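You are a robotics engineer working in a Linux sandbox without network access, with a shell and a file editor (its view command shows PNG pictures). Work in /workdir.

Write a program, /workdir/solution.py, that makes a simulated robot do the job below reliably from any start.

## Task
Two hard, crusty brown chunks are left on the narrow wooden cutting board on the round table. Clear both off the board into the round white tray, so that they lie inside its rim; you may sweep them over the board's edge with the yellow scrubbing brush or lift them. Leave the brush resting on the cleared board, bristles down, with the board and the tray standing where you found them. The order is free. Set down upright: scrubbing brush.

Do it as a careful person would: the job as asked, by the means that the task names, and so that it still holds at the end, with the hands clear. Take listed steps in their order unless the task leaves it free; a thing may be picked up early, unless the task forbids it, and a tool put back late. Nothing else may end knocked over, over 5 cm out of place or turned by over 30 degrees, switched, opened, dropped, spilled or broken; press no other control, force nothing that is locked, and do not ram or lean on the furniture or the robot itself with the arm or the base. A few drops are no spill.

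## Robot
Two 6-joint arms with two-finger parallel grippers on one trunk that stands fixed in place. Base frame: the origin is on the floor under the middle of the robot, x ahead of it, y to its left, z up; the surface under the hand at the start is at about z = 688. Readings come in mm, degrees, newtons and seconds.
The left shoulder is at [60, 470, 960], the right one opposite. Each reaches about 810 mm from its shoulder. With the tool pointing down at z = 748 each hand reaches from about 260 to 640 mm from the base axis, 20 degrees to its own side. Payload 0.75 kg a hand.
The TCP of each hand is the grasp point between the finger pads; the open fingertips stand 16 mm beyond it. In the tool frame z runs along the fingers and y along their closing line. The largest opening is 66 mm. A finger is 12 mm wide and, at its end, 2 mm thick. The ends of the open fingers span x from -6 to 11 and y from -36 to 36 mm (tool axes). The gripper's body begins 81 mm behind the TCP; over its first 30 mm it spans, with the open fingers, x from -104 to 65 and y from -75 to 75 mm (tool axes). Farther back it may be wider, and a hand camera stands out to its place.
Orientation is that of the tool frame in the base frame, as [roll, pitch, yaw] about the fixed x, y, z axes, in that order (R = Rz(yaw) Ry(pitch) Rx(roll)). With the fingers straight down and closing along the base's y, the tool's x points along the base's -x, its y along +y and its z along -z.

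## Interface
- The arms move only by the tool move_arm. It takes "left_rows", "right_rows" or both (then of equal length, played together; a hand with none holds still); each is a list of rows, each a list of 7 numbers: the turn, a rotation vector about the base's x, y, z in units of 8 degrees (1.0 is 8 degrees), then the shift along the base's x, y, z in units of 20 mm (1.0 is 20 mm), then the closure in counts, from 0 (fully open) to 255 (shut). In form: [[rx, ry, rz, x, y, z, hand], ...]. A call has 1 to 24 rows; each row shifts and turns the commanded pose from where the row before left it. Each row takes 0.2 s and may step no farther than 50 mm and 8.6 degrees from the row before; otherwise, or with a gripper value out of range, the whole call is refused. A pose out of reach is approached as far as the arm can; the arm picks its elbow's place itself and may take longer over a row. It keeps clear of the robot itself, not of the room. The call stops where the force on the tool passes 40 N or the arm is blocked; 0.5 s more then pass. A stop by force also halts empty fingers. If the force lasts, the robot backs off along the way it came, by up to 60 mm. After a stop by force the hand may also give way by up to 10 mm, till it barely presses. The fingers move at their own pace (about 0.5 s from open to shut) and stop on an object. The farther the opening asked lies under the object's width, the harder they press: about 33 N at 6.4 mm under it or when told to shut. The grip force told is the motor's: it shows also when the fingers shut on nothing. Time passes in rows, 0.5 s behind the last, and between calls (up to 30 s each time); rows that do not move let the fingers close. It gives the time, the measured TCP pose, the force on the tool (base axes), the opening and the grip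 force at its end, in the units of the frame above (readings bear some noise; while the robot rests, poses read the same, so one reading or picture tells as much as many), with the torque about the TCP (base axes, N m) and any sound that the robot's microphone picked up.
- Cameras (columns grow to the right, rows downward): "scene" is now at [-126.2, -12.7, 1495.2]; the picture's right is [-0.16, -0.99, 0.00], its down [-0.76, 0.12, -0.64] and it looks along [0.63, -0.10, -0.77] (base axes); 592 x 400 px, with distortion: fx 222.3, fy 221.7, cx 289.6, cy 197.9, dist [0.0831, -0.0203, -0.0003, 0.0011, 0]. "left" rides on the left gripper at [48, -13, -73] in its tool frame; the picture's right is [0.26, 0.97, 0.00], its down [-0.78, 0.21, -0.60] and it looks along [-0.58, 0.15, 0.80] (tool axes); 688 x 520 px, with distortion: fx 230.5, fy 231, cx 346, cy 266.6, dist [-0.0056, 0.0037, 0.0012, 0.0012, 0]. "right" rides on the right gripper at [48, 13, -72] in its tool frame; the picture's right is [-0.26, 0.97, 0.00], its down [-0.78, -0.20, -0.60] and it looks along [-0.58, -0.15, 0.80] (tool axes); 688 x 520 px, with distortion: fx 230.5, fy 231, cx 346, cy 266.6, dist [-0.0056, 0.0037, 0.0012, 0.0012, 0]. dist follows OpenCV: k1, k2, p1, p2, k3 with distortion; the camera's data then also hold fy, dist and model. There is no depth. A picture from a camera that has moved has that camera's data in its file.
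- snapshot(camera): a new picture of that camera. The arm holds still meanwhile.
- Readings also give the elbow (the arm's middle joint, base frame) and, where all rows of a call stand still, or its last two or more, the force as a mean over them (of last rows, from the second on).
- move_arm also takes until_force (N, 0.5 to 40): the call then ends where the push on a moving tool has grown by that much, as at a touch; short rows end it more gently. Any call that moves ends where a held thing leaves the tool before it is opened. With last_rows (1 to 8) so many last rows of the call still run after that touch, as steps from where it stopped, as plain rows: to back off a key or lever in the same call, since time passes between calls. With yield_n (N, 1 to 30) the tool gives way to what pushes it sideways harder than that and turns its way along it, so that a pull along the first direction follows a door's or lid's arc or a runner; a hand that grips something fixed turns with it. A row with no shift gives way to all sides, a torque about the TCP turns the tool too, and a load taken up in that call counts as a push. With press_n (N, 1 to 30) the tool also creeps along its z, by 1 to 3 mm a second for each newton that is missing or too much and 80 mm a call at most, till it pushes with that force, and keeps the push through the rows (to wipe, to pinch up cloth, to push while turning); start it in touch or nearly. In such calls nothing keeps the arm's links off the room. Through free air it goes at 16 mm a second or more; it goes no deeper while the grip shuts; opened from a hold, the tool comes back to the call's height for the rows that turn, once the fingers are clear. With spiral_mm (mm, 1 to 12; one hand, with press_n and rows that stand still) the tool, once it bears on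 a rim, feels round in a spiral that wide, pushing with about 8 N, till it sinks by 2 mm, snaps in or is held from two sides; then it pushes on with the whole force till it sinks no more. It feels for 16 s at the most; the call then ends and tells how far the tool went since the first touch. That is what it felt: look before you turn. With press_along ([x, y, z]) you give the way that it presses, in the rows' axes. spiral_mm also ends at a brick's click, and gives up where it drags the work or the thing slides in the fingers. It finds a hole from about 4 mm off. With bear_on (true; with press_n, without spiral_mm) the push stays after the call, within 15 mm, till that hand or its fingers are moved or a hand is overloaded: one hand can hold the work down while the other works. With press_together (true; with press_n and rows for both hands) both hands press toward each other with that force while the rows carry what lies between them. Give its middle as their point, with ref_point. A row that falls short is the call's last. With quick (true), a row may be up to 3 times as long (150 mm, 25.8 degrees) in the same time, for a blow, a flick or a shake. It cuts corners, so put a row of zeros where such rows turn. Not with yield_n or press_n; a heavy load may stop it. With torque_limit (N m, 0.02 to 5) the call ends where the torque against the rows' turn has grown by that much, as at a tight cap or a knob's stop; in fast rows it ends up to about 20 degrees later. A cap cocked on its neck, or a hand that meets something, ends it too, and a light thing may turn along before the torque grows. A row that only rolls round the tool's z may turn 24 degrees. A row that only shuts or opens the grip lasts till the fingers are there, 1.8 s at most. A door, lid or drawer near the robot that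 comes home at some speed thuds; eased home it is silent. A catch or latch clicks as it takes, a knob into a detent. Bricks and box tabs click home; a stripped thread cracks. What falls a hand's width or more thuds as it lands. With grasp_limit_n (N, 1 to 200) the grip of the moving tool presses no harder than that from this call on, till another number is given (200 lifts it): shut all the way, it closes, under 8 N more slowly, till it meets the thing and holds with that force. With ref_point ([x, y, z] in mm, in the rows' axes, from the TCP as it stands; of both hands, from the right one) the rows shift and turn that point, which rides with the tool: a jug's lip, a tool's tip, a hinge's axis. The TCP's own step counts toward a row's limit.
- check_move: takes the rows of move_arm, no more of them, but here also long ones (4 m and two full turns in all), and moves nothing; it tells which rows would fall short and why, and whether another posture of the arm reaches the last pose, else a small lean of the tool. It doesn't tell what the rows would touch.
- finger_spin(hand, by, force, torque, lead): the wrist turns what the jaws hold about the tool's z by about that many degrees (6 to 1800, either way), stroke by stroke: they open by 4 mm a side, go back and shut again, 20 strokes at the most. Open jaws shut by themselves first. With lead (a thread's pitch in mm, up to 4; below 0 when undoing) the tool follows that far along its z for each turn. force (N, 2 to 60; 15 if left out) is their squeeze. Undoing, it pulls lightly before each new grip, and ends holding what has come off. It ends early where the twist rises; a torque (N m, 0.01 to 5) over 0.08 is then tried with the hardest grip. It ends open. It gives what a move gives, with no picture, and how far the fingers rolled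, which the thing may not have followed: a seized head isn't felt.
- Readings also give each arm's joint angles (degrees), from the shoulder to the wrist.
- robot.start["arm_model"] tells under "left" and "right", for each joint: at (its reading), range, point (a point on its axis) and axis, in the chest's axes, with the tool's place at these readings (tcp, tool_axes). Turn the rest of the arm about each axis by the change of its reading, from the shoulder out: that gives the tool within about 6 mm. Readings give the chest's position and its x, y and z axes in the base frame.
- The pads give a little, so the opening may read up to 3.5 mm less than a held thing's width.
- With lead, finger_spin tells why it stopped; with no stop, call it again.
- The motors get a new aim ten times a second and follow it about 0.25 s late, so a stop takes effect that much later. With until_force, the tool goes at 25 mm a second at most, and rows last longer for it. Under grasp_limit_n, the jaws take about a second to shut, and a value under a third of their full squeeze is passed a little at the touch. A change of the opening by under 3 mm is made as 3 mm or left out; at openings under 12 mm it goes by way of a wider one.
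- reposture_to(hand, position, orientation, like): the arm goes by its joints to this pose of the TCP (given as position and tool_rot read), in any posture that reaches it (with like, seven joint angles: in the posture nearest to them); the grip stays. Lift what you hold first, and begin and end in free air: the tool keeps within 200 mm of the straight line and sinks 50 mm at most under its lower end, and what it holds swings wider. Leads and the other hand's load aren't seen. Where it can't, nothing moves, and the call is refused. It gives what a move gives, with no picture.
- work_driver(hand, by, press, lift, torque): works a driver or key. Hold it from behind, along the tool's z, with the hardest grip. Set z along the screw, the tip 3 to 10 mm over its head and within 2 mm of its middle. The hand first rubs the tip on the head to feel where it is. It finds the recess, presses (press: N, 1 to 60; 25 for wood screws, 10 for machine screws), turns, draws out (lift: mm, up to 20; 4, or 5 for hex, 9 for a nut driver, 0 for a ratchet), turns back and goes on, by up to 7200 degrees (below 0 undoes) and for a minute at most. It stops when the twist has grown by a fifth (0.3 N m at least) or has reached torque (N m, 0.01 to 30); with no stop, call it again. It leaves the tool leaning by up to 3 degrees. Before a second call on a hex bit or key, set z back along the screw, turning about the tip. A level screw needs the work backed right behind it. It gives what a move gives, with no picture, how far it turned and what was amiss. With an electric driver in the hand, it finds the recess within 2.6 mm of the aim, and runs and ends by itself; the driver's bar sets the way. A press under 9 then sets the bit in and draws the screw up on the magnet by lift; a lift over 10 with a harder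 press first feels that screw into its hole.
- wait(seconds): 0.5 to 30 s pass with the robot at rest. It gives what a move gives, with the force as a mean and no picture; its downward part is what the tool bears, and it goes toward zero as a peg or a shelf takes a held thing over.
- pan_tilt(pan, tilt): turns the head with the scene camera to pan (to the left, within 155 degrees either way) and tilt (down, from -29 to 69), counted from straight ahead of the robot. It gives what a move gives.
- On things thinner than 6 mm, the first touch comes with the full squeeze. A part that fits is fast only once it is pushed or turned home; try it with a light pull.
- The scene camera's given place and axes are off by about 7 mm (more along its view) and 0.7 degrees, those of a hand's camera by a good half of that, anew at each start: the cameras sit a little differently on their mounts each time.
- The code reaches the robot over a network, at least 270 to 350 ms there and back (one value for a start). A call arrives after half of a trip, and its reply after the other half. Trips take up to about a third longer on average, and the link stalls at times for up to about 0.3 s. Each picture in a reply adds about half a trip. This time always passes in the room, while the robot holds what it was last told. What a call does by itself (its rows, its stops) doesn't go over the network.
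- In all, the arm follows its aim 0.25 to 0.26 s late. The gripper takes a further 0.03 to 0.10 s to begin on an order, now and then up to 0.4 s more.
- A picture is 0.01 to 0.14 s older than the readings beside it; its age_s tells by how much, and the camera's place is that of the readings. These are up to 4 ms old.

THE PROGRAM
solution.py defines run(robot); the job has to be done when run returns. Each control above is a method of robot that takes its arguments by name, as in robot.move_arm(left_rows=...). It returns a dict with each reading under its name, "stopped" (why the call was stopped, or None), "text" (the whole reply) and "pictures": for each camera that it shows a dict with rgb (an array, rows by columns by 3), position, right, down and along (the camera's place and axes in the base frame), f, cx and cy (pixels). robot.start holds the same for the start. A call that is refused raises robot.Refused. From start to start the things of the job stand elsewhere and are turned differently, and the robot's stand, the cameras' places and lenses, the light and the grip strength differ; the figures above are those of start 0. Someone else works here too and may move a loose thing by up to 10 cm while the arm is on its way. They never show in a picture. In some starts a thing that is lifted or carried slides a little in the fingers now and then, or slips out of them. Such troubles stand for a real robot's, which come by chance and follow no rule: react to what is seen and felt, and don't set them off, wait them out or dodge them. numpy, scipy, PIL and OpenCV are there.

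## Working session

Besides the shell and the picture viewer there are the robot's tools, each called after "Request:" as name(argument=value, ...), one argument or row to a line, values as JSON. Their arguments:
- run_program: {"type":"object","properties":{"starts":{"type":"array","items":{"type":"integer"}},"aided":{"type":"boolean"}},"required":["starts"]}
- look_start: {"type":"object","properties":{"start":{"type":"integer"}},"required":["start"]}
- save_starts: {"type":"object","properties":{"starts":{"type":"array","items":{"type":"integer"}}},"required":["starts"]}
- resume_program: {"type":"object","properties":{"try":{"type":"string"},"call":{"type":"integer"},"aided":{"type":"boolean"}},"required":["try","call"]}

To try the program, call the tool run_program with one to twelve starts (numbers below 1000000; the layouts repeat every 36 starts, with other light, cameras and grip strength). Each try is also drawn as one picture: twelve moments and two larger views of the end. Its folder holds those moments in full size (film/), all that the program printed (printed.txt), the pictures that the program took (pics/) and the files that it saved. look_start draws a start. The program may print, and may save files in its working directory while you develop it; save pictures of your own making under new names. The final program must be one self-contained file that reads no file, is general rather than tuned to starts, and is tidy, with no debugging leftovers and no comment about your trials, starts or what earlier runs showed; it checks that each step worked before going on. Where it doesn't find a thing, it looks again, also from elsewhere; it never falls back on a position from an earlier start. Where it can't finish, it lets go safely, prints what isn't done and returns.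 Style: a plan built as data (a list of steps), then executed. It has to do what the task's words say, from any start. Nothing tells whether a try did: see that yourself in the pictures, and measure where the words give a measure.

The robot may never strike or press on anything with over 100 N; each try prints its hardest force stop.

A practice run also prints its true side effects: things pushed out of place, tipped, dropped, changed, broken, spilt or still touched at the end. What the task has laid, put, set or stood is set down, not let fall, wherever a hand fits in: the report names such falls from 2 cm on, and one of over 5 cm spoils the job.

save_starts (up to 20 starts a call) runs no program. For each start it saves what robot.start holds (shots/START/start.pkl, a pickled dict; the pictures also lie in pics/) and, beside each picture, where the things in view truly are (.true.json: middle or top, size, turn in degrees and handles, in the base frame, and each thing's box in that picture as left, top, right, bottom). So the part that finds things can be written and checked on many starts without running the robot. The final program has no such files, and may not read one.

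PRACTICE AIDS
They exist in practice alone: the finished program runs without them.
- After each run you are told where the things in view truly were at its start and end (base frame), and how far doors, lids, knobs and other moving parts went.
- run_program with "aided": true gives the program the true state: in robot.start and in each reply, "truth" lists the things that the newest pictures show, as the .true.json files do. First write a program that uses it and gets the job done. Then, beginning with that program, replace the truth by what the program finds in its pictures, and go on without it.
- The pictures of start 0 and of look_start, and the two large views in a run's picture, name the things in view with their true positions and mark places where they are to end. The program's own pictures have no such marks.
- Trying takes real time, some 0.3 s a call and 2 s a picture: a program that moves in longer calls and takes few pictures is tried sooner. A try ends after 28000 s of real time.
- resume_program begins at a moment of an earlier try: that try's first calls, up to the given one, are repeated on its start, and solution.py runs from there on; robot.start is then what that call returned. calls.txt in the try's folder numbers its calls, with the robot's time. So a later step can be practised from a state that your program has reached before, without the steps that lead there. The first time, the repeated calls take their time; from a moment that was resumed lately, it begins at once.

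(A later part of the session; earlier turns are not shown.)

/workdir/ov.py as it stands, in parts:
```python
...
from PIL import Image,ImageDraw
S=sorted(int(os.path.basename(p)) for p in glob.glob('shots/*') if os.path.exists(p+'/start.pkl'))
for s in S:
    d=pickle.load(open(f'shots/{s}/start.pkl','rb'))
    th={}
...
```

View /workdir/v/m0.png

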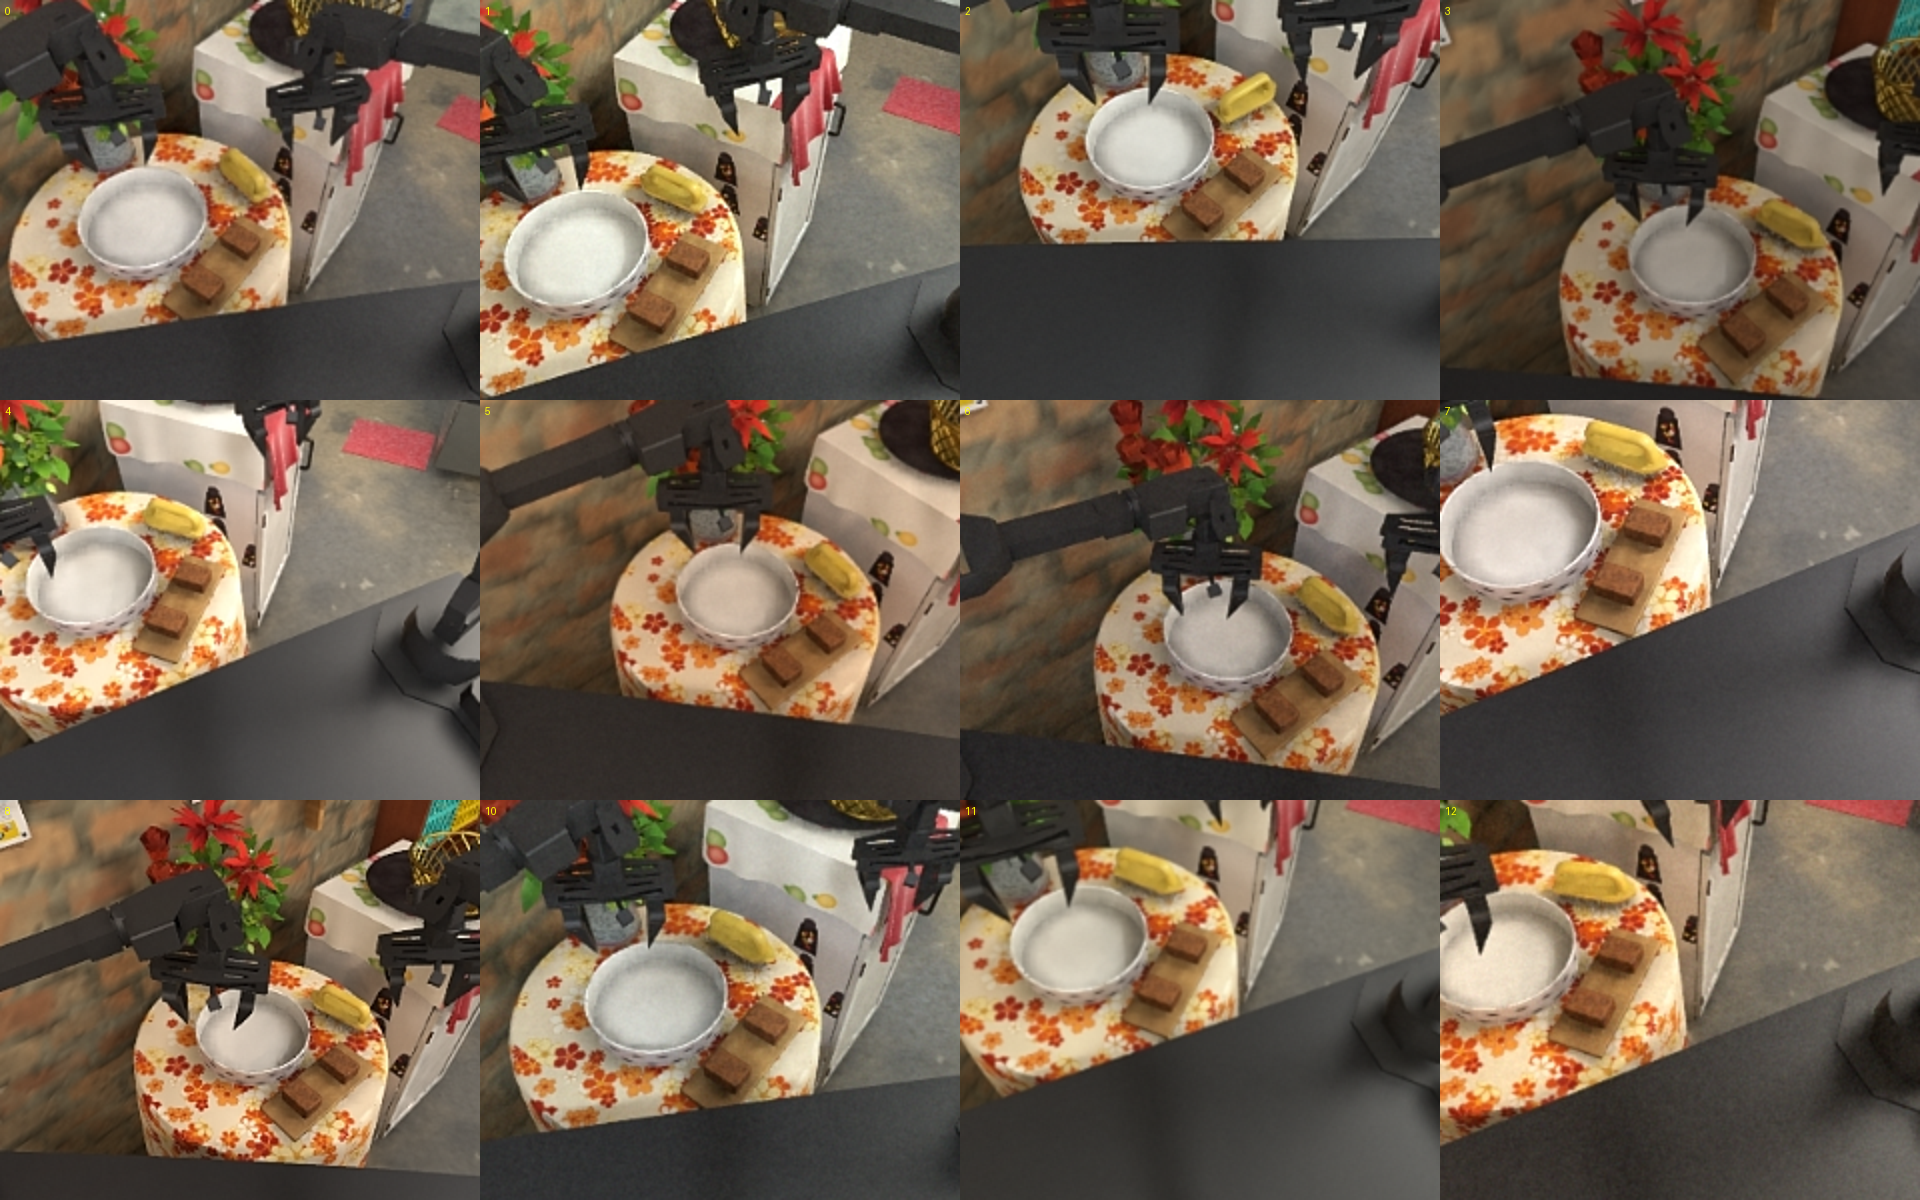

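```bash
cd /workdir; cat > devlib.py <<'E'
import numpy as np, pickle
from scipy.spatial.transform import Rotation as Rot
def pose(r,h): return np.array(r[h+'_position'],float), Rot.from_euler('xyz',r[h+'_tool_rot'],degrees=True).as_matrix()
def toolR(heading,lean=0,side=0):
    R0=np.diag([-1.,1,-1])
    return Rot.from_euler('z',heading,degrees=True).as_matrix()@Rot.from_euler('x',side,degrees=True).as_matrix()@Rot.from_euler('y',-lean,degrees=True).as_matrix()@R0
class D:
    def __init__(s,robot):
        s.r=robot; s.last=robot.start; s.cmd={h:pose(robot.start,h) for h in('left','right')}; s.g={'left':0,'right':0}; s.log=[]
    def rows(s,h,p,R,step=35,astep=7):
        p0,R0=s.cmd[h]; d=np.array(p,float)-p0; w=Rot.from_matrix(R@R0.T).as_rotvec(degrees=True)
        n=int(max(1,np.ceil(np.linalg.norm(d)/step),np.ceil(np.linalg.norm(w)/astep)))
        return [list(w/n/8)+list(d/n/20)+[s.g[h]] for _ in range(n)]
    def go(s,h,p,R,step=35,astep=7,tag='',**k):
        rows=s.rows(h,p,R,step,astep)
        while rows:
            s.last=s.r.move_arm(**{h+'_rows':rows[:24]},**k); rows=rows[24:]
        s.cmd[h]=(np.array(p,float),R); s.rep(h,tag); return s.last
    def rep(s,h,tag=''):
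        p,R=pose(s.last,h); 
        print(tag,h,'t',s.last['clock'],'pos',p,'err',(p-s.cmd[h][0]).round(1),'rot',Rot.from_matrix(R@s.cmd[h][1].T).as_rotvec(degrees=True).round(1),'F',s.last[h+'_wrist_force'],'gap',s.last[h+'_finger_gap'],s.last[h+'_grasp_force'],'q',s.last[h+'_joint angles'],s.last['stopped'],list(s.last.get('pictures',{})))
    def snap(s,c,tag=''):
        r=s.r.snapshot(camera=c); s.log.append((tag,c,r,s.last)); return r
    def save(s): pickle.dump(s.log,open('log.pkl','wb'))
E
cat > explore1.py <<'E'
def run(robot):
    d=D(robot)
    T={}
    for t in robot.start['truth']: T.setdefault(t['name'],[]).append(t)
    print(robot.start['truth'])
    d.go('left',[260,330,1050],toolR(-20),tag='park')
    print(d.last['text']); print(d.last.keys())
    d.go('left',[260,330,1050],toolR(-20),tag='same')
    d.go('left',[260,330,1050],toolR(-20),tag='same')
    d.go('right',[260,-330,1050],toolR(20),tag='park')
    r=robot.pan_tilt(pan=-5,tilt=55); print(r['text'],r.keys())
    r=d.snap('scene','scene'); print(r['text'],r.keys())
    b=np.array(T['fruit board'][0]['centre'])
    d.go('right',[b[0],b[1],950],toolR(45),tag='b950'); d.snap('right','b950'); d.snap('scene','b950')
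    d.go('right',[b[0],b[1],850],toolR(45),tag='b850'); d.snap('right','b850')
    for i,t in enumerate(T['panela block']):
        c=np.array(t['centre'])
        d.go('right',[c[0],c[1],830],toolR(45),tag='k830'); d.snap('right','k830')
        d.go('right',[c[0],c[1],790],toolR(45),tag='k790'); d.snap('right','k790')
        d.go('right',[c[0],c[1],790],toolR(45,20),tag='k790l'); d.snap('right','k790l')
        d.go('right',[c[0],c[1],830],toolR(45,20),tag='k830l'); d.snap('right','k830l')
    c=np.array(T['scrubbing brush'][0]['centre'])
    d.go('right',[c[0]-30,c[1]-30,900],toolR(30,15),tag='br900'); d.snap('right','br900');d.snap('scene','br900')
    d.go('right',[c[0],c[1],840],toolR(30,20),tag='br840'); d.snap('right','br840')
    d.go('right',[c[0]-30,c[1]-30,840],toolR(100,0,0),tag='br840s'); d.snap('right','br840s')
    d.go('right',[c[0]-30,c[1]-90,820],toolR(120,10,0),tag='br820s'); d.snap('right','br820s')
    d.go('right',[c[0]-70,c[1]-50,830],toolR(30,10,0),tag='br830b'); d.snap('right','br830b')
    c=np.array(T['round tray'][0]['centre'])
    d.go('right',[c[0]-50,c[1]-50,850],toolR(45,20),tag='tr'); d.snap('right','tr');d.snap('scene','tr')
    d.go('left',[300,200,850],toolR(-70,30),tag='lv'); d.snap('left','lv')
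    print(robot.check_move(right_rows=[[0,0,0,2,2,0,0]]*3))
    d.save()
E
cat devlib.py explore1.py > solution.py
```

```text
(no output)
```

Request:
run_program(
  starts=[0],
  aided=true,
)

```text
start 0: the program ran to its end; ended at 52 s after 44 calls; force stops 0; side effects: none; picture: runs/003_start0/film.png
truly, at the start (base frame, mm): panela block middle [375.0, -106.0, 730.0], turned -135.0 degrees; coffee tray top [460.0, 84.0, 705.0], turned -135.0 degrees; panela block middle [290.0, -21.0, 730.0], turned -135.0 degrees; scrubbing brush middle [552.0, -138.0, 741.0], turned 27.0 degrees; fruit board middle [332.0, -64.0, 706.0], turned -45.0 degrees; fabric flower bouquet middle [621.0, 147.0, 941.0], turned -134.0 degrees; round tray middle [460.0, 84.0, 726.0], turned -135.0 degrees; glass vase middle [677.0, 167.0, 800.0], turned -135.0 degrees
truly, at the end (base frame, mm): panela block middle [375.0, -106.0, 730.0], turned -135.0 degrees; coffee tray top [460.0, 84.0, 705.0], turned -135.0 degrees; panela block middle [290.0, -21.0, 730.0], turned -135.0 degrees; scrubbing brush middle [552.0, -138.0, 741.0], turned 27.0 degrees; fruit board middle [332.0, -64.0, 706.0], turned -45.0 degrees; round tray middle [460.0, 84.0, 726.0], turned -135.0 degrees; fabric flower bouquet middle [621.0, 147.0, 941.0], turned -134.0 degrees; glass vase middle [677.0, 167.0, 800.0], turned -135.0 degrees
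10.7, -8.6, 4.0] gap 66.1 0.1 q [34.2, 42.2, 0.0, 69.9, -0.9, 48.5, 4.4] None []
br840s right t 38.1 pos [ 521.  -168.8  841. ] err [-1.  -0.8  1. ] rot [ 0.5  1.8 -0.4] F [-22.4, -14.6, 0.8] gap 66.1 0.1 q [32.6, 48.5, 0.0, 55.7, 1.4, 77.1, -67.4] None []
br820s right t 40.3 pos [ 516.7 -229.4  802.3] err [ -5.3  -1.4 -17.7] rot [-1.1  3.5  0.2] F [23.8, 9.9, -6.8] gap 66.1 0.1 q [23.8, 46.5, 0.0, 68.2, 11.0, 70.4, -100.3] None []
br830b right t 44.3 pos [ 477.8 -190.5  815.3] err [ -4.2  -2.5 -14.7] rot [-0.2  2.2  0.2] F [17.5, 10.9, -5.5] gap 66.1 0.1 q [33.6, 34.9, 0.0, 87.0, 0.5, 50.1, 3.2] None []
tr right t 47.1 pos [409.3  30.8 850.3] err [-0.7 -3.2  0.3] rot [0.3 0.7 0.4] F [-13.8, -21.4, -0.4] gap 66.1 0.1 q [56.1, 45.9, 0.0, 61.1, -3.6, 53.5, 12.3] None []
lv left t 50.8 pos [299.1 201.5 861.6] err [-0.9  1.5 11.6] rot [-0.8  1.  -0.8] F [3.5, -1.9, 6.4] gap 66.1 0.0 q [39.4, 2.2, 0.0, 136.0, 47.0, 22.4, -72.1] None []
{'stopped': None, 'text': 'right hand would fall short: row 2, 3 (row 2: joint 2 at its end (1 is at the shoulder); short by 57.0 mm and 0.0 degrees; no clear posture reaches the last pose from here)', 'right hand would fall short': 'row 2, 3 (row 2: joint 2 at its end (1 is at the shoulder); short by 57.0 mm and 0.0 degrees; no clear posture reaches the last pose from here)', 'truth': [{'name': 'panela block', 'centre': [375.0, -106.0, 730.0], 'size': [70.0, 50.0, 35.0], 'yaw': -135.0, 'tilt': 1, 'foot_top_z': [712.0, 747.0]}, {'name': 'coffee tray', 'top': [460.0, 84.0, 705.0], 'size': [185.0, 185.0], 'yaw': -135.0}, {'name': 'panela block', 'centre': [290.0, -21.0, 730.0], 'size': [70.0, 50.0, 35.0], 'yaw': -135.0, 'tilt': 1, 'foot_top_z': [712.0, 747.0]}, {'name': 'scrubbing brush', 'centre': [552.0, -138.0, 741.0], 'size': [163.0, 63.0, 84.0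], 'yaw': 27.0, 'tilt': 0, 'foot_top_z': [699.0, 783.0], 'handles': [[544.0, -142.0, 774.0]]}, {'name': 'fruit board', 'centre': [332.0, -64.0, 706.0], 'size': [260.0, 100.0, 12.0], 'yaw': -45.0, 'tilt': 1, 'foot_top_z': [699.0, 713.0]}, {'name': 'round tray', 'centre': [460.0, 84.0, 726.0], 'size': [262.0, 257.0, 52.0], 'yaw': -135.0, 'tilt': 0, 'foot_top_z': [699.0, 752.0]}, {'name': 'fabric flower bouquet', 'centre': [621.0, 147.0, 941.0], 'size': [248.0, 312.0, 473.0], 'yaw': -134.0, 'tilt': 5, 'foot_top_z': [689.0, 1193.0]}, {'name': 'glass vase', 'centre': [677.0, 167.0, 800.0], 'size': [132.0, 126.0, 201.0], 'yaw': -135.0, 'tilt': 1, 'foot_top_z': [699.0, 902.0]}], 'pictures': {}}
```

```bash
cd /workdir; ls runs/003_start0 runs/003_start0/pics | head -80; cut -c1-260 runs/003_start0/printed.txt; head -20 runs/003_start0/calls.txt | cut -c1-200
```

```text
runs/003_start0:
calls.txt
film
film.png
log.pkl
pics
printed.txt
solution.py

runs/003_start0/pics:
000_left.json
000_left.png
000_right.json
000_right.png
000_scene.json
000_scene.png
007_scene.json
007_scene.png
009_right.json
009_right.png
010_scene.json
010_scene.png
012_right.json
012_right.png
014_right.json
014_right.png
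017_right.json
017_right.png
019_right.json
019_right.png
021_right.json
021_right.png
024_right.json
024_right.png
026_right.json
026_right.png
028_right.json
028_right.png
031_right.json
031_right.png
033_right.json
033_right.png
034_scene.json
034_scene.png
036_right.json
036_right.png
039_right.json
039_right.png
041_right.json
041_right.png
044_right.json
044_right.png
046_right.json
046_right.png
047_scene.json
047_scene.png
049_left.json
049_left.png
[{'name': 'panela block', 'centre': [375.0, -106.0, 730.0], 'size': [70.0, 50.0, 35.0], 'yaw': -135.0, 'tilt': 1, 'foot_top_z': [712.0, 747.0]}, {'name': 'coffee tray', 'top': [460.0, 84.0, 705.0], 'size': [185.0, 185.0], 'yaw': -135.0}, {'name': 'panela block
park left t 2.3 pos [ 263.5  326.9 1055.7] err [ 3.5 -3.1  5.7] rot [-0.9  0.3  0.2] F [9.1, -7.7, 4.2] gap 66.1 0.1 q [34.4, -21.0, 0.0, 112.2, 0.9, 88.6, 14.6] None []
clock: 2.3
left_position: [263.5, 326.9, 1055.7]
left_tool_rot: [-179.0, 0.0, 160.2]
left_wrist_force: [9.1, -7.7, 4.2]
left_wrist_torque: [-0.17, -0.44, 0.01]
left_finger_gap: 66.1
left_grasp_force: 0.1
left_joint angles: [34.4, -21.0, 0.0, 112.2, 0.9, 88.6, 14.6]
left_elbow: [17.0, 499.2, 1260.9]
right_position: [387.1, -222.5, 985.1]
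right_tool_rot: [-179.6, -0.4, -179.9]
right_wrist_force: [3.8, 2.5, 1.7]
right_wrist_torque: [-0.2, 0.28, 0.01]
right_finger_gap: 66.1
right_grasp_force: 0.1
right_joint angles: [37.2, 11.4, 0.0, 89.6, 0.0, 79.6, 37.0]
right_elbow: [153.8, -399.1, 1242.0]
left joints allow a turn about the tool's z of: [190.0, -160.0]
chest position: [0.0, -0.1, 959.8]
chest axes: [[1.0, 0.0, 0.0], [0.0, 1.0, 0.0], [0.0, 0.0, 1.0]]
head pan, tilt: [-8.9, 50.4]
dict_keys(['stopped', 'text', 'clock', 'left_position', 'left_tool_rot', 'left_wrist_force', 'left_wrist_torque', 'left_finger_gap', 'left_grasp_force', 'left_joint angles', 'left_elbow', 'right_position', 'right_tool_rot', 'right_wrist_force', 'right_wrist_to
same left t 3.4 pos [ 262.5  327.8 1055.2] err [ 2.5 -2.2  5.2] rot [-0.9  0.3  0.3] F [9.1, -7.5, 4.2] gap 66.1 0.0 q [34.3, -21.2, 0.0, 112.4, 1.0, 88.7, 14.5] None []
same left t 4.4 pos [ 262.3  328.  1055. ] err [ 2.3 -2.   5. ] rot [-0.9  0.4  0.3] F [8.8, -6.4, 3.3] gap 66.1 0.1 q [34.3, -21.2, 0.0, 112.5, 1.0, 88.7, 14.5] None []
park right t 6.5 pos [ 263.6 -326.3 1051.5] err [3.6 3.7 1.5] rot [ 0.2  0.3 -0. ] F [9.6, 8.4, 4.7] gap 66.1 0.1 q [34.9, -20.6, 0.0, 112.6, 0.3, 88.2, 14.9] None []
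clock: 7.9
left_position: [262.1, 328.5, 1054.8]
left_tool_rot: [-179.0, -0.2, 160.3]
left_wrist_force: [7.1, -5.5, 2.2]
left_wrist_torque: [-0.06, -0.31, 0.03]
left_finger_gap: 66.1
left_grasp_force: 0.0
left_joint angles: [34.2, -21.3, 0.0, 112.6, 1.0, 88.7, 14.5]
left_elbow: [16.1, 500.1, 1261.0]
right_position: [262.3, -327.6, 1051.8]
right_tool_rot: [179.7, -0.2, -160.0]
right_wrist_force: [10.4, 8.2, 5.4]
right_wrist_torque: [-0.03, -0.1, 0.0]
right_finger_gap: 66.1
right_grasp_force: 0.1
right_joint angles: [34.9, -21.0, 0.0, 112.8, 0.3, 88.3, 14.8]
right_elbow: [18.2, -500.2, 1261.0]
chest position: [0.0, -0.1, 959.8]
chest axes: [[1.0, 0.0, 0.0], [0.0, 1.0, 0.0], [0.0, 0.0, 1.0]]
head pan, tilt: [-5.1, 55.0] dict_keys(['stopped', 'text', 'clock', 'left_position', 'left_tool_rot', 'left_wrist_force', 'left_wrist_torque', 'left_finger_gap', 'left_grasp_force', 'left_joint angles', 'left_elbow', 'right_position', 'right_tool_rot', 'right_
taken dict_keys(['stopped', 'text', 'taken', 'truth', 'pictures'])
b950 right t 11.1 pos [330.9 -68.5 951. ] err [-1.1 -4.5  1. ] rot [ 0.3  0.4 -0.4] F [-10.9, -17.3, -4.5] gap 66.1 0.1 q [55.8, 26.9, 0.0, 72.7, 0.5, 80.4, 11.0] None []
b850 right t 13.7 pos [332.9 -64.  857.6] err [0.9 0.  7.6] rot [ 0.8 -0.  -0.1] F [2.5, 3.2, 6.1] gap 66.1 0.1 q [55.9, 32.9, 0.0, 81.2, 0.6, 65.3, 10.7] None []
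k830 right t 15.5 pos [ 373.8 -104.7  836.9] err [-1.2  1.3  6.9] rot [ 0.8 -0.   0. ] F [2.3, 2.0, 6.1] gap 66.1 0.0 q [49.1, 33.3, 0.0, 84.8, 0.6, 61.3, 3.7] None []
k790 right t 17.2 pos [ 374.3 -105.3  796.6] err [-0.7  0.7  6.6] rot [ 0.8 -0.   0. ] F [2.6, 3.4, 6.4] gap 66.1 0.1 q [49.0, 37.4, 0.0, 86.2, 0.7, 55.9, 3.5] None []
k790l right t 19.2 pos [ 371.8 -111.6  777.2] err [ -3.2  -5.6 -12.8] rot [-1.1  1.8 -0. ] F [11.0, 11.3, -8.5] gap 66.1 0.1 q [49.4, 31.4, 0.0, 105.1, -2.2, 25.5, 6.3] None []
k830l right t 21.0 pos [ 369.8 -113.3  813.5] err [ -5.2  -7.3 -16.5] rot [-1.4  1.8 -0.1] F [-1.1, -1.6, -10.3] gap 66.1 0.1 q [49.5, 26.4, 0.0, 105.1, -2.2, 30.8, 6.3] None []
k830 right t 23.2 pos [291.3 -25.4 831.5] err [ 1.3 -4.4  1.5] rot [0.6 0.2 0.1] F [-8.5, -17.9, 1.3] gap 66.1 0.1 q [62.3, 37.4, 0.0, 78.4, 0.5, 63.8, 17.0] None []
k790 right t 25.0 pos [290.8 -20.6 796.9] err [0.8 0.4 6.9] rot [0.7 0.  0.1] F [2.3, 4.4, 5.5] gap 66.1 0.0 q [62.7, 41.3, 0.0, 78.5, 0.4, 59.5, 17.3] None []
k790l right t 27.0 pos [288.6 -27.8 775.2] err [ -1.4  -6.8 -14.8] rot [-1.7  1.3 -0.1] F [7.8, 17.0, -8.7] gap 66.1 0.0 q [65.2, 35.2, 0.0, 98.1, -12.7, 30.6, 30.2] None []
k830l right t 28.8 pos [287.8 -29.7 811.2] err [ -2.2  -8.7 -18.8] rot [-1.8  1.1 -0.1] F [-0.6, -1.9, -9.9] gap 66.1 0.0 q [65.3, 30.5, 0.0, 98.1, -11.4, 35.3, 28.6] None []
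br900 right t 31.9 pos [ 519.7 -168.4  900.2] err [-2.3 -0.4  0.2] rot [0.3 0.3 0.4] F [-18.5, -11.7, -2.0] gap 66.1 0.1 q [33.4, 32.5, 0.0, 74.4, -0.5, 58.2, 3.2] None []
br840 right t 34.5 pos [ 549.4 -140.1  841.1] err [-2.6 -2.1  1.1] rot [0.3 0.8 0.3] F [-10.7, -8.6, 4.0] gap 66.1 0.1 q [34.2, 42.2, 0.0, 69.9, -0.9, 48.5, 4.4] None []
br840s right t 38.1 pos [ 521.  -168.8  841. ] err [-1.  -0.8  1. ] rot [ 0.5  1.8 -0.4] F [-22.4, -14.6, 0.8] gap 66.1 0.1 q [32.6, 48.5, 0.0, 55.7, 1.4, 77.1, -67.4] None []
br820s right t 40.3 pos [ 516.7 -229.4  802.3] err [ -5.3  -1.4 -17.7] rot [-1.1  3.5  0.2] F [23.8, 9.9, -6.8] gap 66.1 0.1 q [23.8, 46.5, 0.0, 68.2, 11.0, 70.4, -100.3] None []
br830b right t 44.3 pos [ 477.8 -190.5  815.3] err [ -4.2  -2.5 -14.7] rot [-0.2  2.2  0.2] F [17.5, 10.9, -5.5] gap 66.1 0.1 q [33.6, 34.9, 0.0, 87.0, 0.5, 50.1, 3.2] None []
tr right t 47.1 pos [409.3  30.8 850.3] err [-0.7 -3.2  0.3] rot [0.3 0.7 0.4] F [-13.8, -21.4, -0.4] gap 66.1 0.1 q [56.1, 45.9, 0.0, 61.1, -3.6, 53.5, 12.3] None []
lv left t 50.8 pos [299.1 201.5 861.6] err [-0.9  1.5 11.6] rot [-0.8  1.  -0.8] F [3.5, -1.9, 6.4] gap 66.1 0.0 q [39.4, 2.2, 0.0, 136.0, 47.0, 22.4, -72.1] None []
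{'stopped': None, 'text': 'right hand would fall short: row 2, 3 (row 2: joint 2 at its end (1 is at the shoulder); short by 57.0 mm and 0.0 degrees; no clear posture reaches the last pose from here)', 'right hand would fall short': 'row 2, 3 (row 2: joint 2 a
1 2.3 s move_arm
2 3.4 s move_arm
3 4.4 s move_arm
4 6.5 s move_arm
5 7.9 s pan_tilt
6 8.3 s snapshot
7 11.1 s move_arm
8 11.5 s snapshot
9 12.0 s snapshot
10 13.7 s move_arm
11 14.0 s snapshot
12 15.5 s move_arm
13 15.8 s snapshot
14 17.2 s move_arm
15 17.6 s snapshot
16 19.2 s move_arm
17 19.6 s snapshot
18 21.0 s move_arm
19 21.4 s snapshot
20 23.2 s move_arm
```

View /workdir/runs/003_start0/film.png

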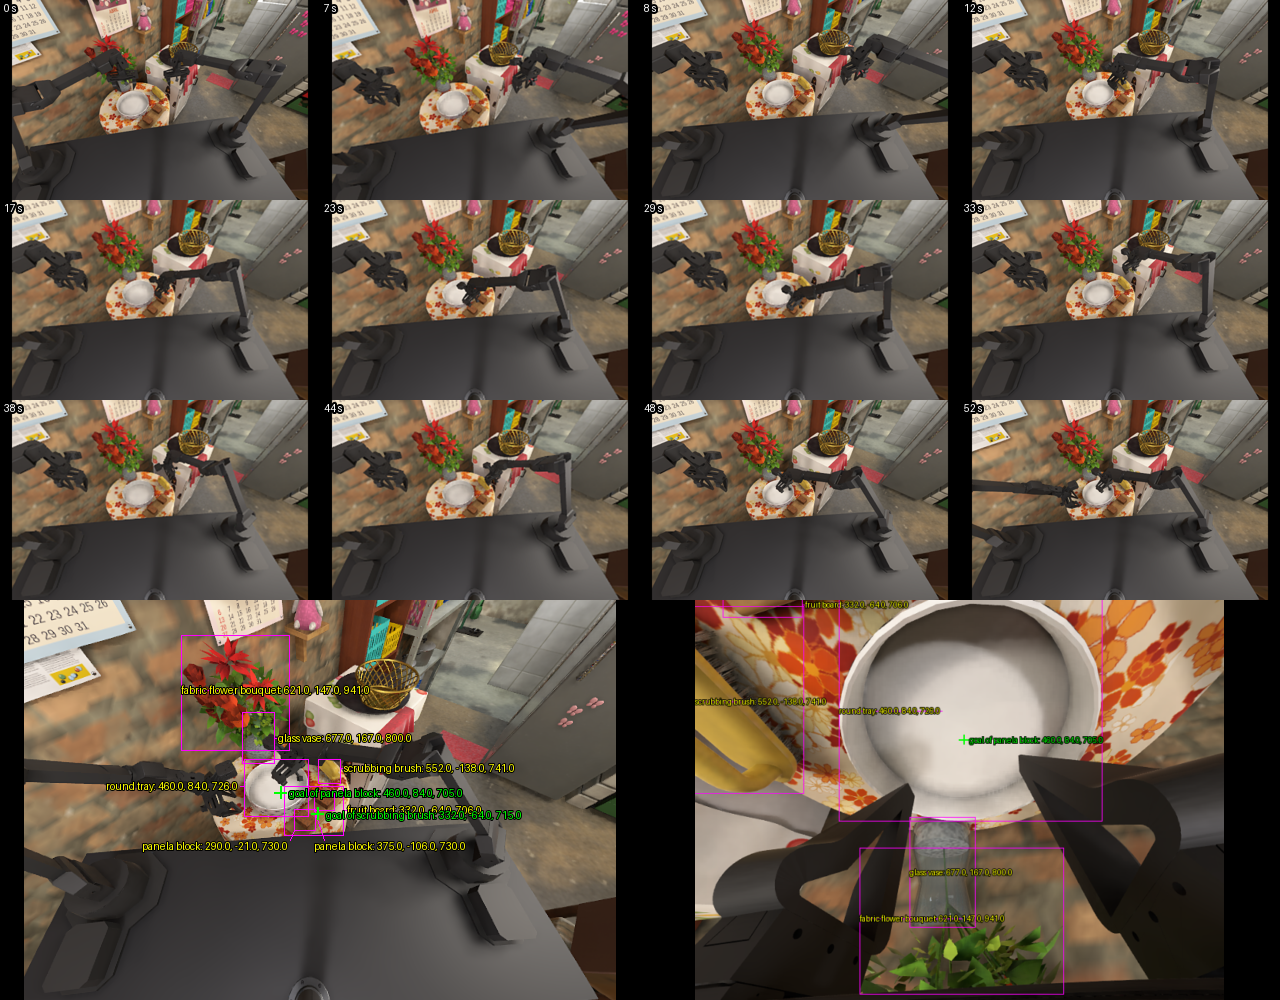

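```bash
cd /workdir; cat > mm.py <<'E'
import sys
from PIL import Image,ImageDraw
out=sys.argv[1]; cols=int(sys.argv[2]); sc=float(sys.argv[3]); fs=sys.argv[4:]
ims=[Image.open(f).convert('RGB') for f in fs]
w=int(max(i.width for i in ims)*sc); h=int(max(i.height for i in ims)*sc)
M=Image.new('RGB',(cols*w,-(-len(ims)//cols)*h))
for k,(f,im) in enumerate(zip(fs,ims)):
    im=im.resize((int(im.width*sc),int(im.height*sc)),Image.BICUBIC)
    ImageDraw.Draw(im).text((4,4),f.split('/')[-1],fill='cyan'); M.paste(im,(k%cols*w,k//cols*h))
M.save(out)
E
P=runs/003_start0/pics; python3 mm.py v/a.png 3 0.9 $P/{009,012,014,017,019,021}_right.png; python3 mm.py v/b.png 3 0.9 $P/{033,036,039,041,044}_right.png $P/049_left.png
```

```text
(no output)
```

View /workdir/v/a.png

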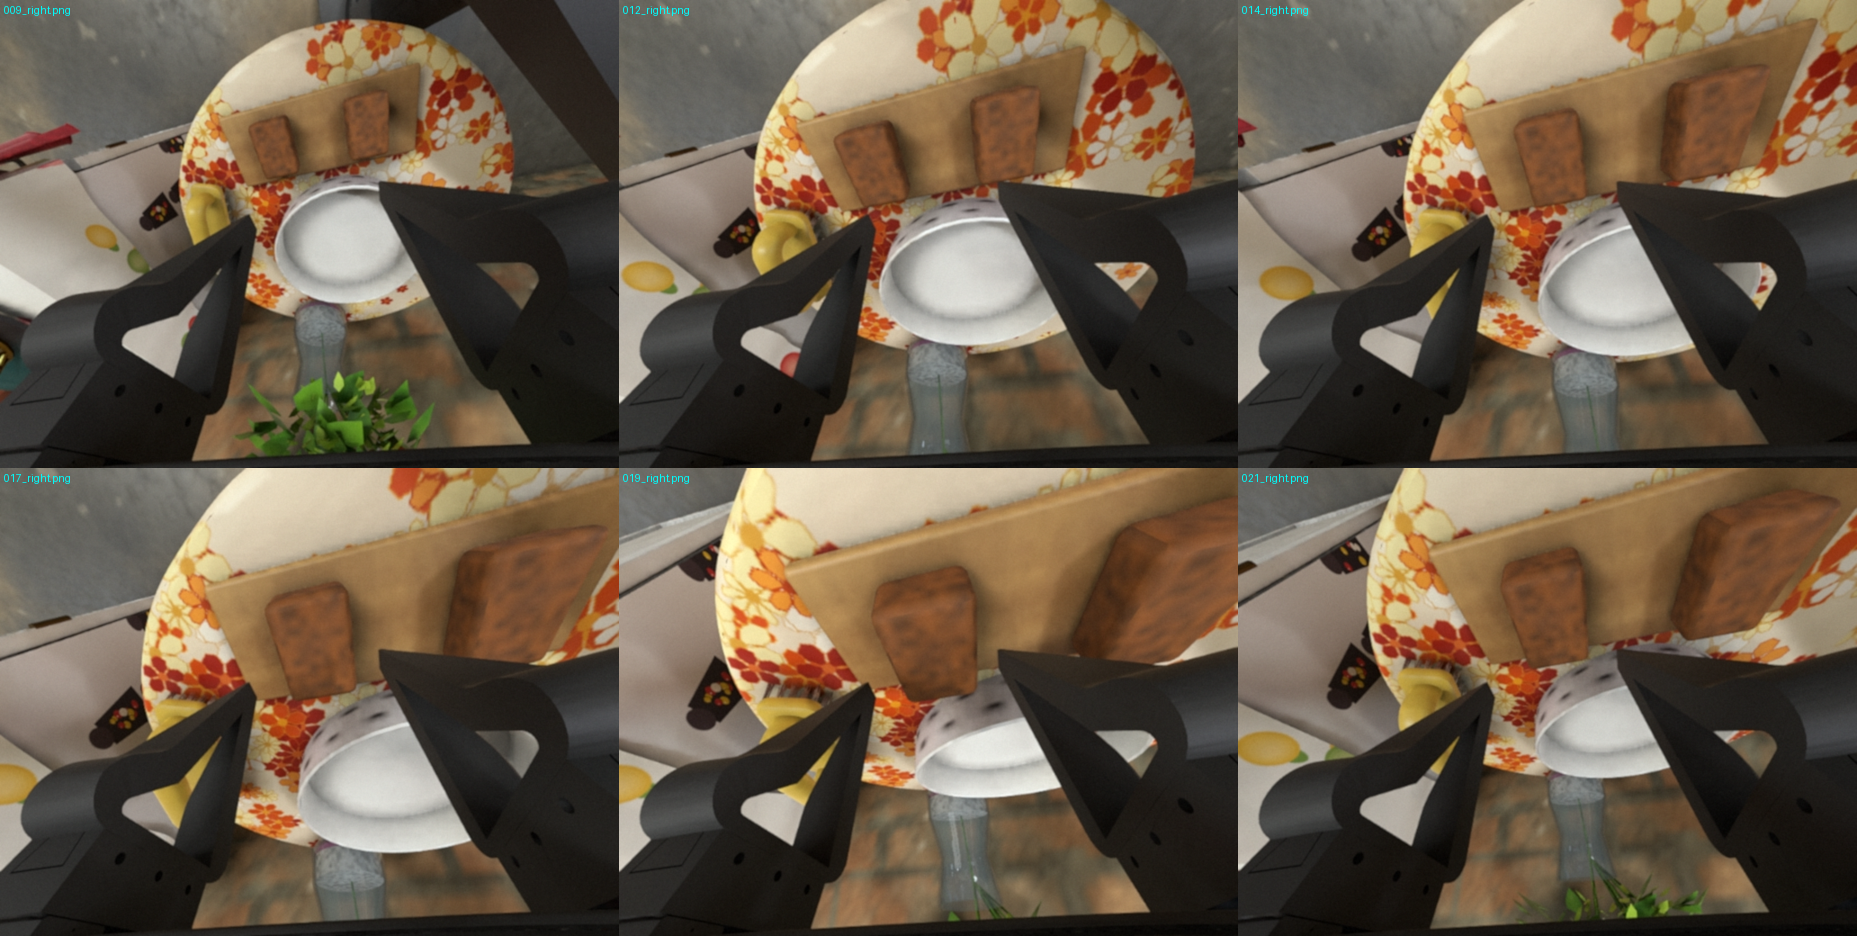

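View /workdir/v/b.png

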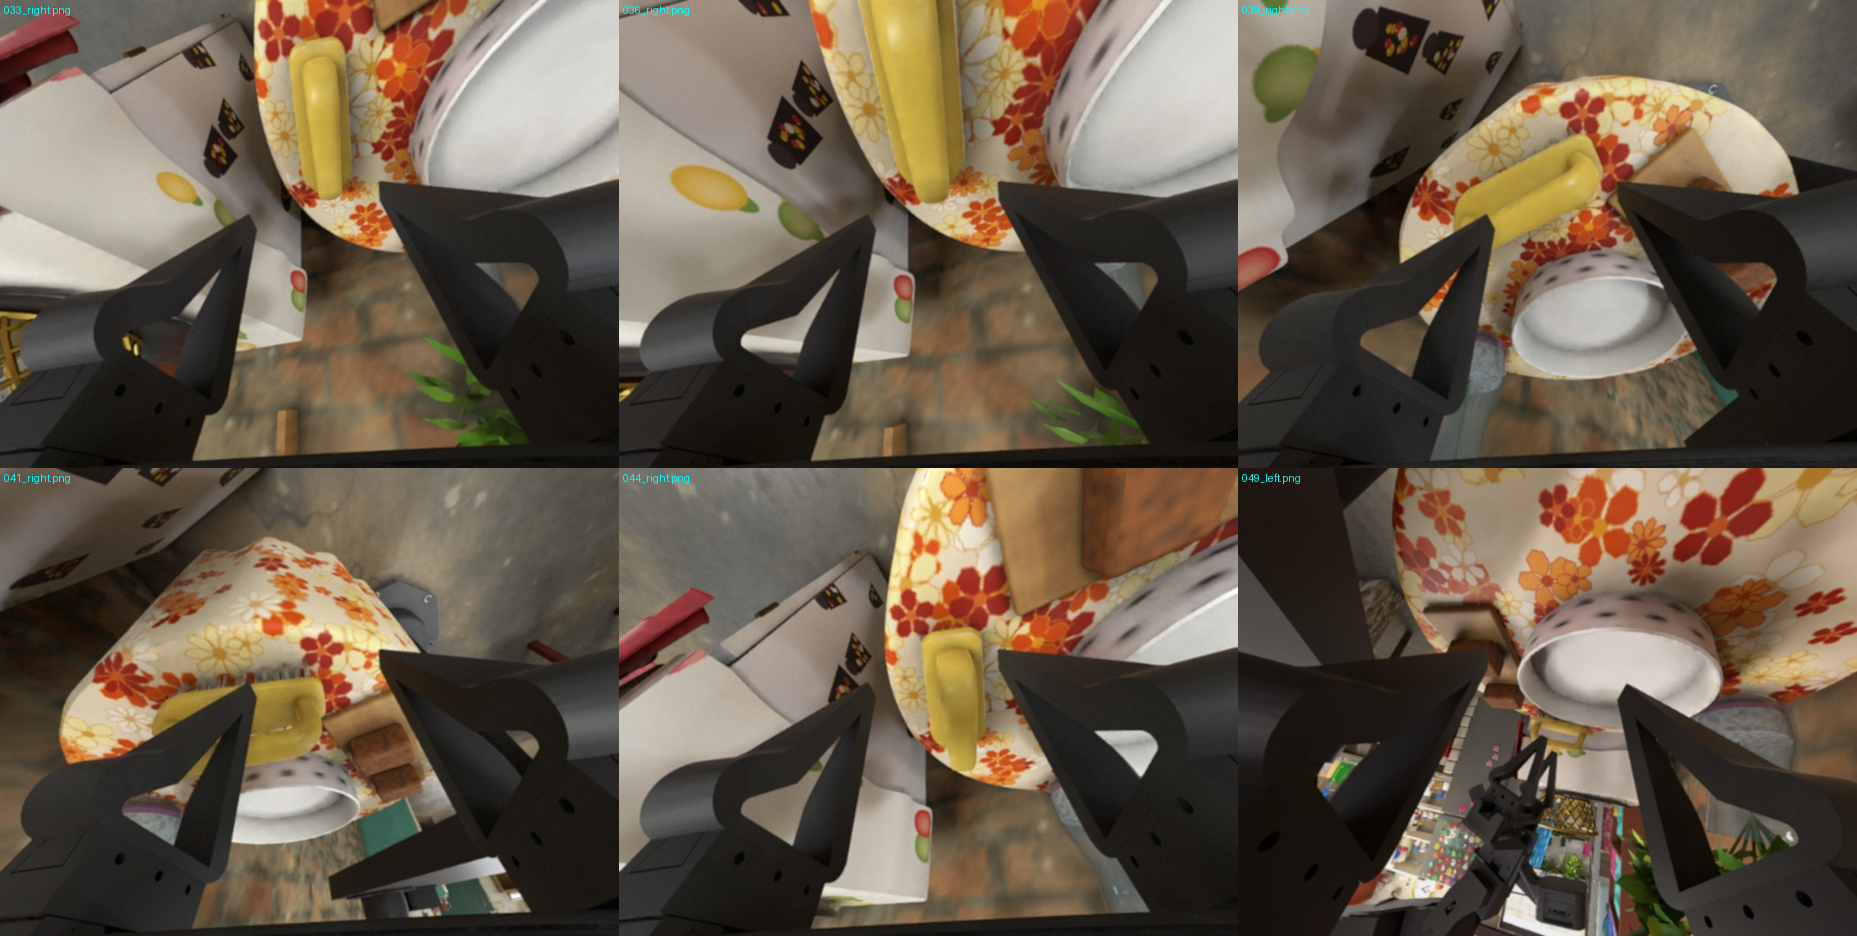

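```bash
cd /workdir; cat > vis.py <<'E'
import numpy as np, cv2, pickle, json
from scipy.spatial.transform import Rotation as Rot
def camRT(p):
    R=np.array([p['right'],p['down'],p['along']],float); u,s,v=np.linalg.svd(R); return u@v,np.array(p['position'],float)
def K(p): return np.array([[p['f'],0,p['cx']],[0,p['fy'],p['cy']],[0,0,1.]])
def proj(p,P,RT=None):
    R,t=RT or camRT(p); Q=(np.asarray(P,float)-t)@R.T
    Q[:,2]=np.maximum(Q[:,2],5)
    return cv2.projectPoints(Q,np.zeros(3),np.zeros(3),K(p),np.array(p['dist'],float))[0][:,0]
def box(c,size,yaw):
    a=np.radians(yaw);R=np.array([[np.cos(a),-np.sin(a),0],[np.sin(a),np.cos(a),0],[0,0,1]])
    V=np.array([[x,y,z] for x in(-.5,.5) for y in(-.5,.5) for z in(-.5,.5)])*size@R.T+c
    return [np.linspace(V[i],V[j],8) for i in range(8) for j in range(i) if bin(i^j).count('1')==1]
def circ(c,r,z):
    a=np.linspace(0,2*np.pi,60); return np.c_[c[0]+r*np.cos(a),c[1]+r*np.sin(a),a*0+z]
def draw(im,p,L,col,RT=None,sc=1):
    for l in L:
        q=proj(p,l,RT); cv2.polylines(im,[np.clip(((q+.5)*sc-.5)*16,-1e6,1e6).astype(np.int32)],False,col,1,cv2.LINE_AA,4)
def truthlines(T):
    L=[]
    for t in T:
        if t['name'] in('panela block','fruit board','scrubbing brush'): L+=box(np.array(t['centre']),np.array(t['size']),t['yaw'])
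        if t['name']=='round tray': L.append(circ(t['centre'],129,752))
    return L
def save(f,im): cv2.imwrite(f,im[...,::-1])
def grid(ims,cols):
    h=max(i.shape[0] for i in ims);w=max(i.shape[1] for i in ims)
    M=np.zeros((-(-len(ims)//cols)*h,cols*w,3),np.uint8)
    for k,i in enumerate(ims): M[k//cols*h:k//cols*h+i.shape[0],k%cols*w:k%cols*w+i.shape[1]]=i
    return M
E
cat > o1.py <<'E'
from vis import *
L=pickle.load(open('runs/003_start0/log.pkl','rb'))
T=json.load(open('shots/0/pics/000_scene.true.json'))['things']
ims=[]
for tag,c,r,last in L:
    p=r['pictures'][c]; im=p['rgb'].copy()
    if c=='scene':
        if tag=='scene':
            im=cv2.resize(im,None,fx=4,fy=4,interpolation=cv2.INTER_CUBIC); save('v/s0.png',im[400:1100,700:1600]); draw(im,p,truthlines(T),(0,255,255),sc=4); im=im[450:970,800:1488]
        else: continue
    else:
        if tag not in('b950','b850','k790','br900','tr'): continue
        draw(im,p,truthlines(T),(0,255,255))
    ims.append(im)
save('v/a.png',grid(ims[:4]+ims[5:],3))
E
python3 o1.py
```

```text
(no output)
```

View /workdir/v/a.png

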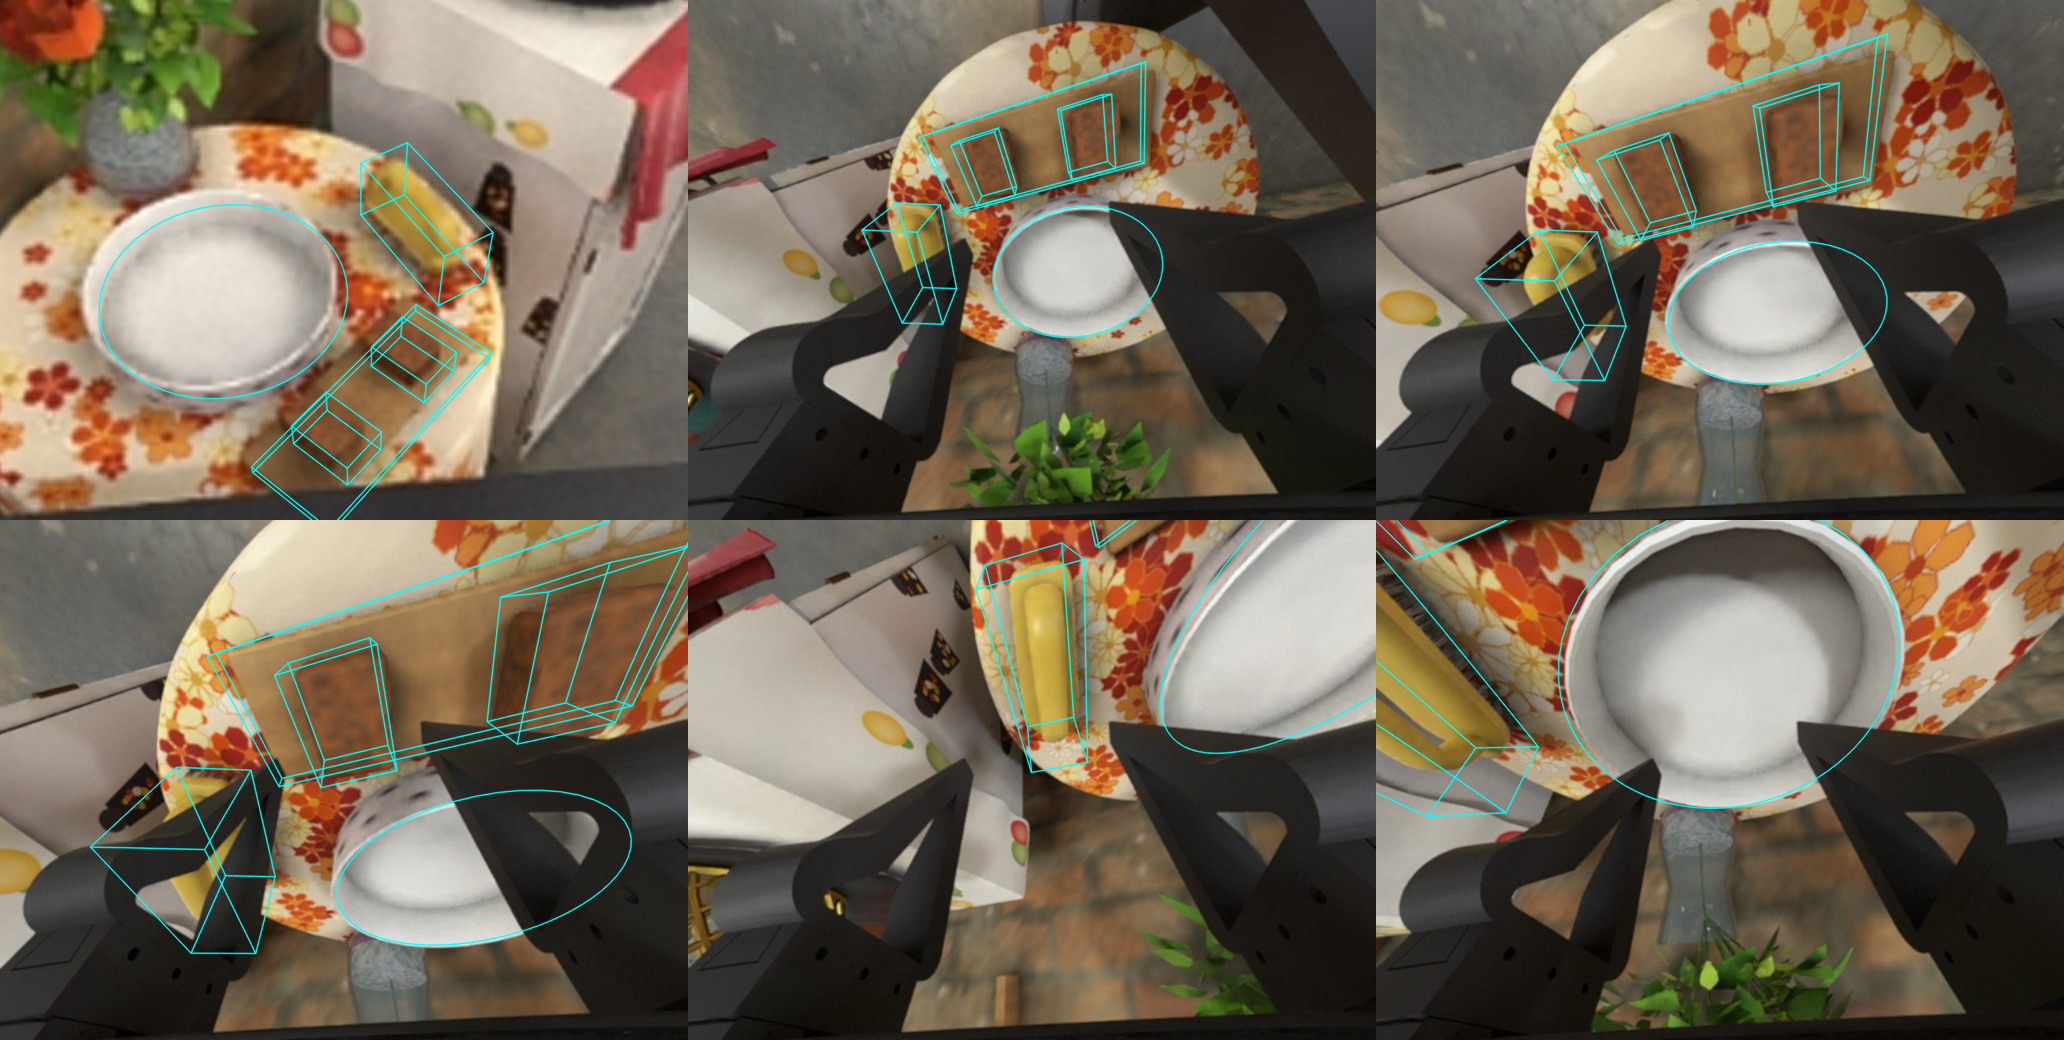

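```bash
cd /workdir; cat > o2.py <<'E'
from vis import *
import glob,os
S=sorted(int(os.path.basename(p)) for p in glob.glob('shots/*') if os.path.exists(p+'/start.pkl'))
ims=[]
for s in S[:30]:
    d=pickle.load(open(f'shots/{s}/start.pkl','rb'))
    p=d['pictures']['right']; im=p['rgb'][0:300,230:630].copy()
    print(s,p['f'],p['fy'],p['cx'],p['cy'],p['dist'],d['pictures']['scene']['dist'])
    for q in[(280-230,240),(422-230,203)]: cv2.drawMarker(im,q,(0,255,255),cv2.MARKER_CROSS,9)
    cv2.putText(im,str(s),(3,14),0,.5,(0,255,255)); ims.append(im)
save('v/a.png',grid(ims,5))
E
python3 o2.py | head -8
```

```text
0 230.5 231.0 346.0 266.6 [-0.0056  0.0037  0.0012  0.0012  0.    ] [ 0.0831 -0.0203 -0.0003  0.0011  0.    ]
1 230.5 231.0 346.0 266.6 [-0.0056  0.0037  0.0012  0.0012  0.    ] [ 0.0831 -0.0203 -0.0003  0.0011  0.    ]
2 230.5 231.0 346.0 266.6 [-0.0056  0.0037  0.0012  0.0012  0.    ] [ 0.0831 -0.0203 -0.0003  0.0011  0.    ]
3 230.5 231.0 346.0 266.6 [-0.0056  0.0037  0.0012  0.0012  0.    ] [ 0.0831 -0.0203 -0.0003  0.0011  0.    ]
4 230.5 231.0 346.0 266.6 [-0.0056  0.0037  0.0012  0.0012  0.    ] [ 0.0831 -0.0203 -0.0003  0.0011  0.    ]
5 230.5 231.0 346.0 266.6 [-0.0056  0.0037  0.0012  0.0012  0.    ] [ 0.0831 -0.0203 -0.0003  0.0011  0.    ]
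6 230.5 231.0 346.0 266.6 [-0.0056  0.0037  0.0012  0.0012  0.    ] [ 0.0831 -0.0203 -0.0003  0.0011  0.    ]
7 230.5 231.0 346.0 266.6 [-0.0056  0.0037  0.0012  0.0012  0.    ] [ 0.0831 -0.0203 -0.0003  0.0011  0.    ]
```

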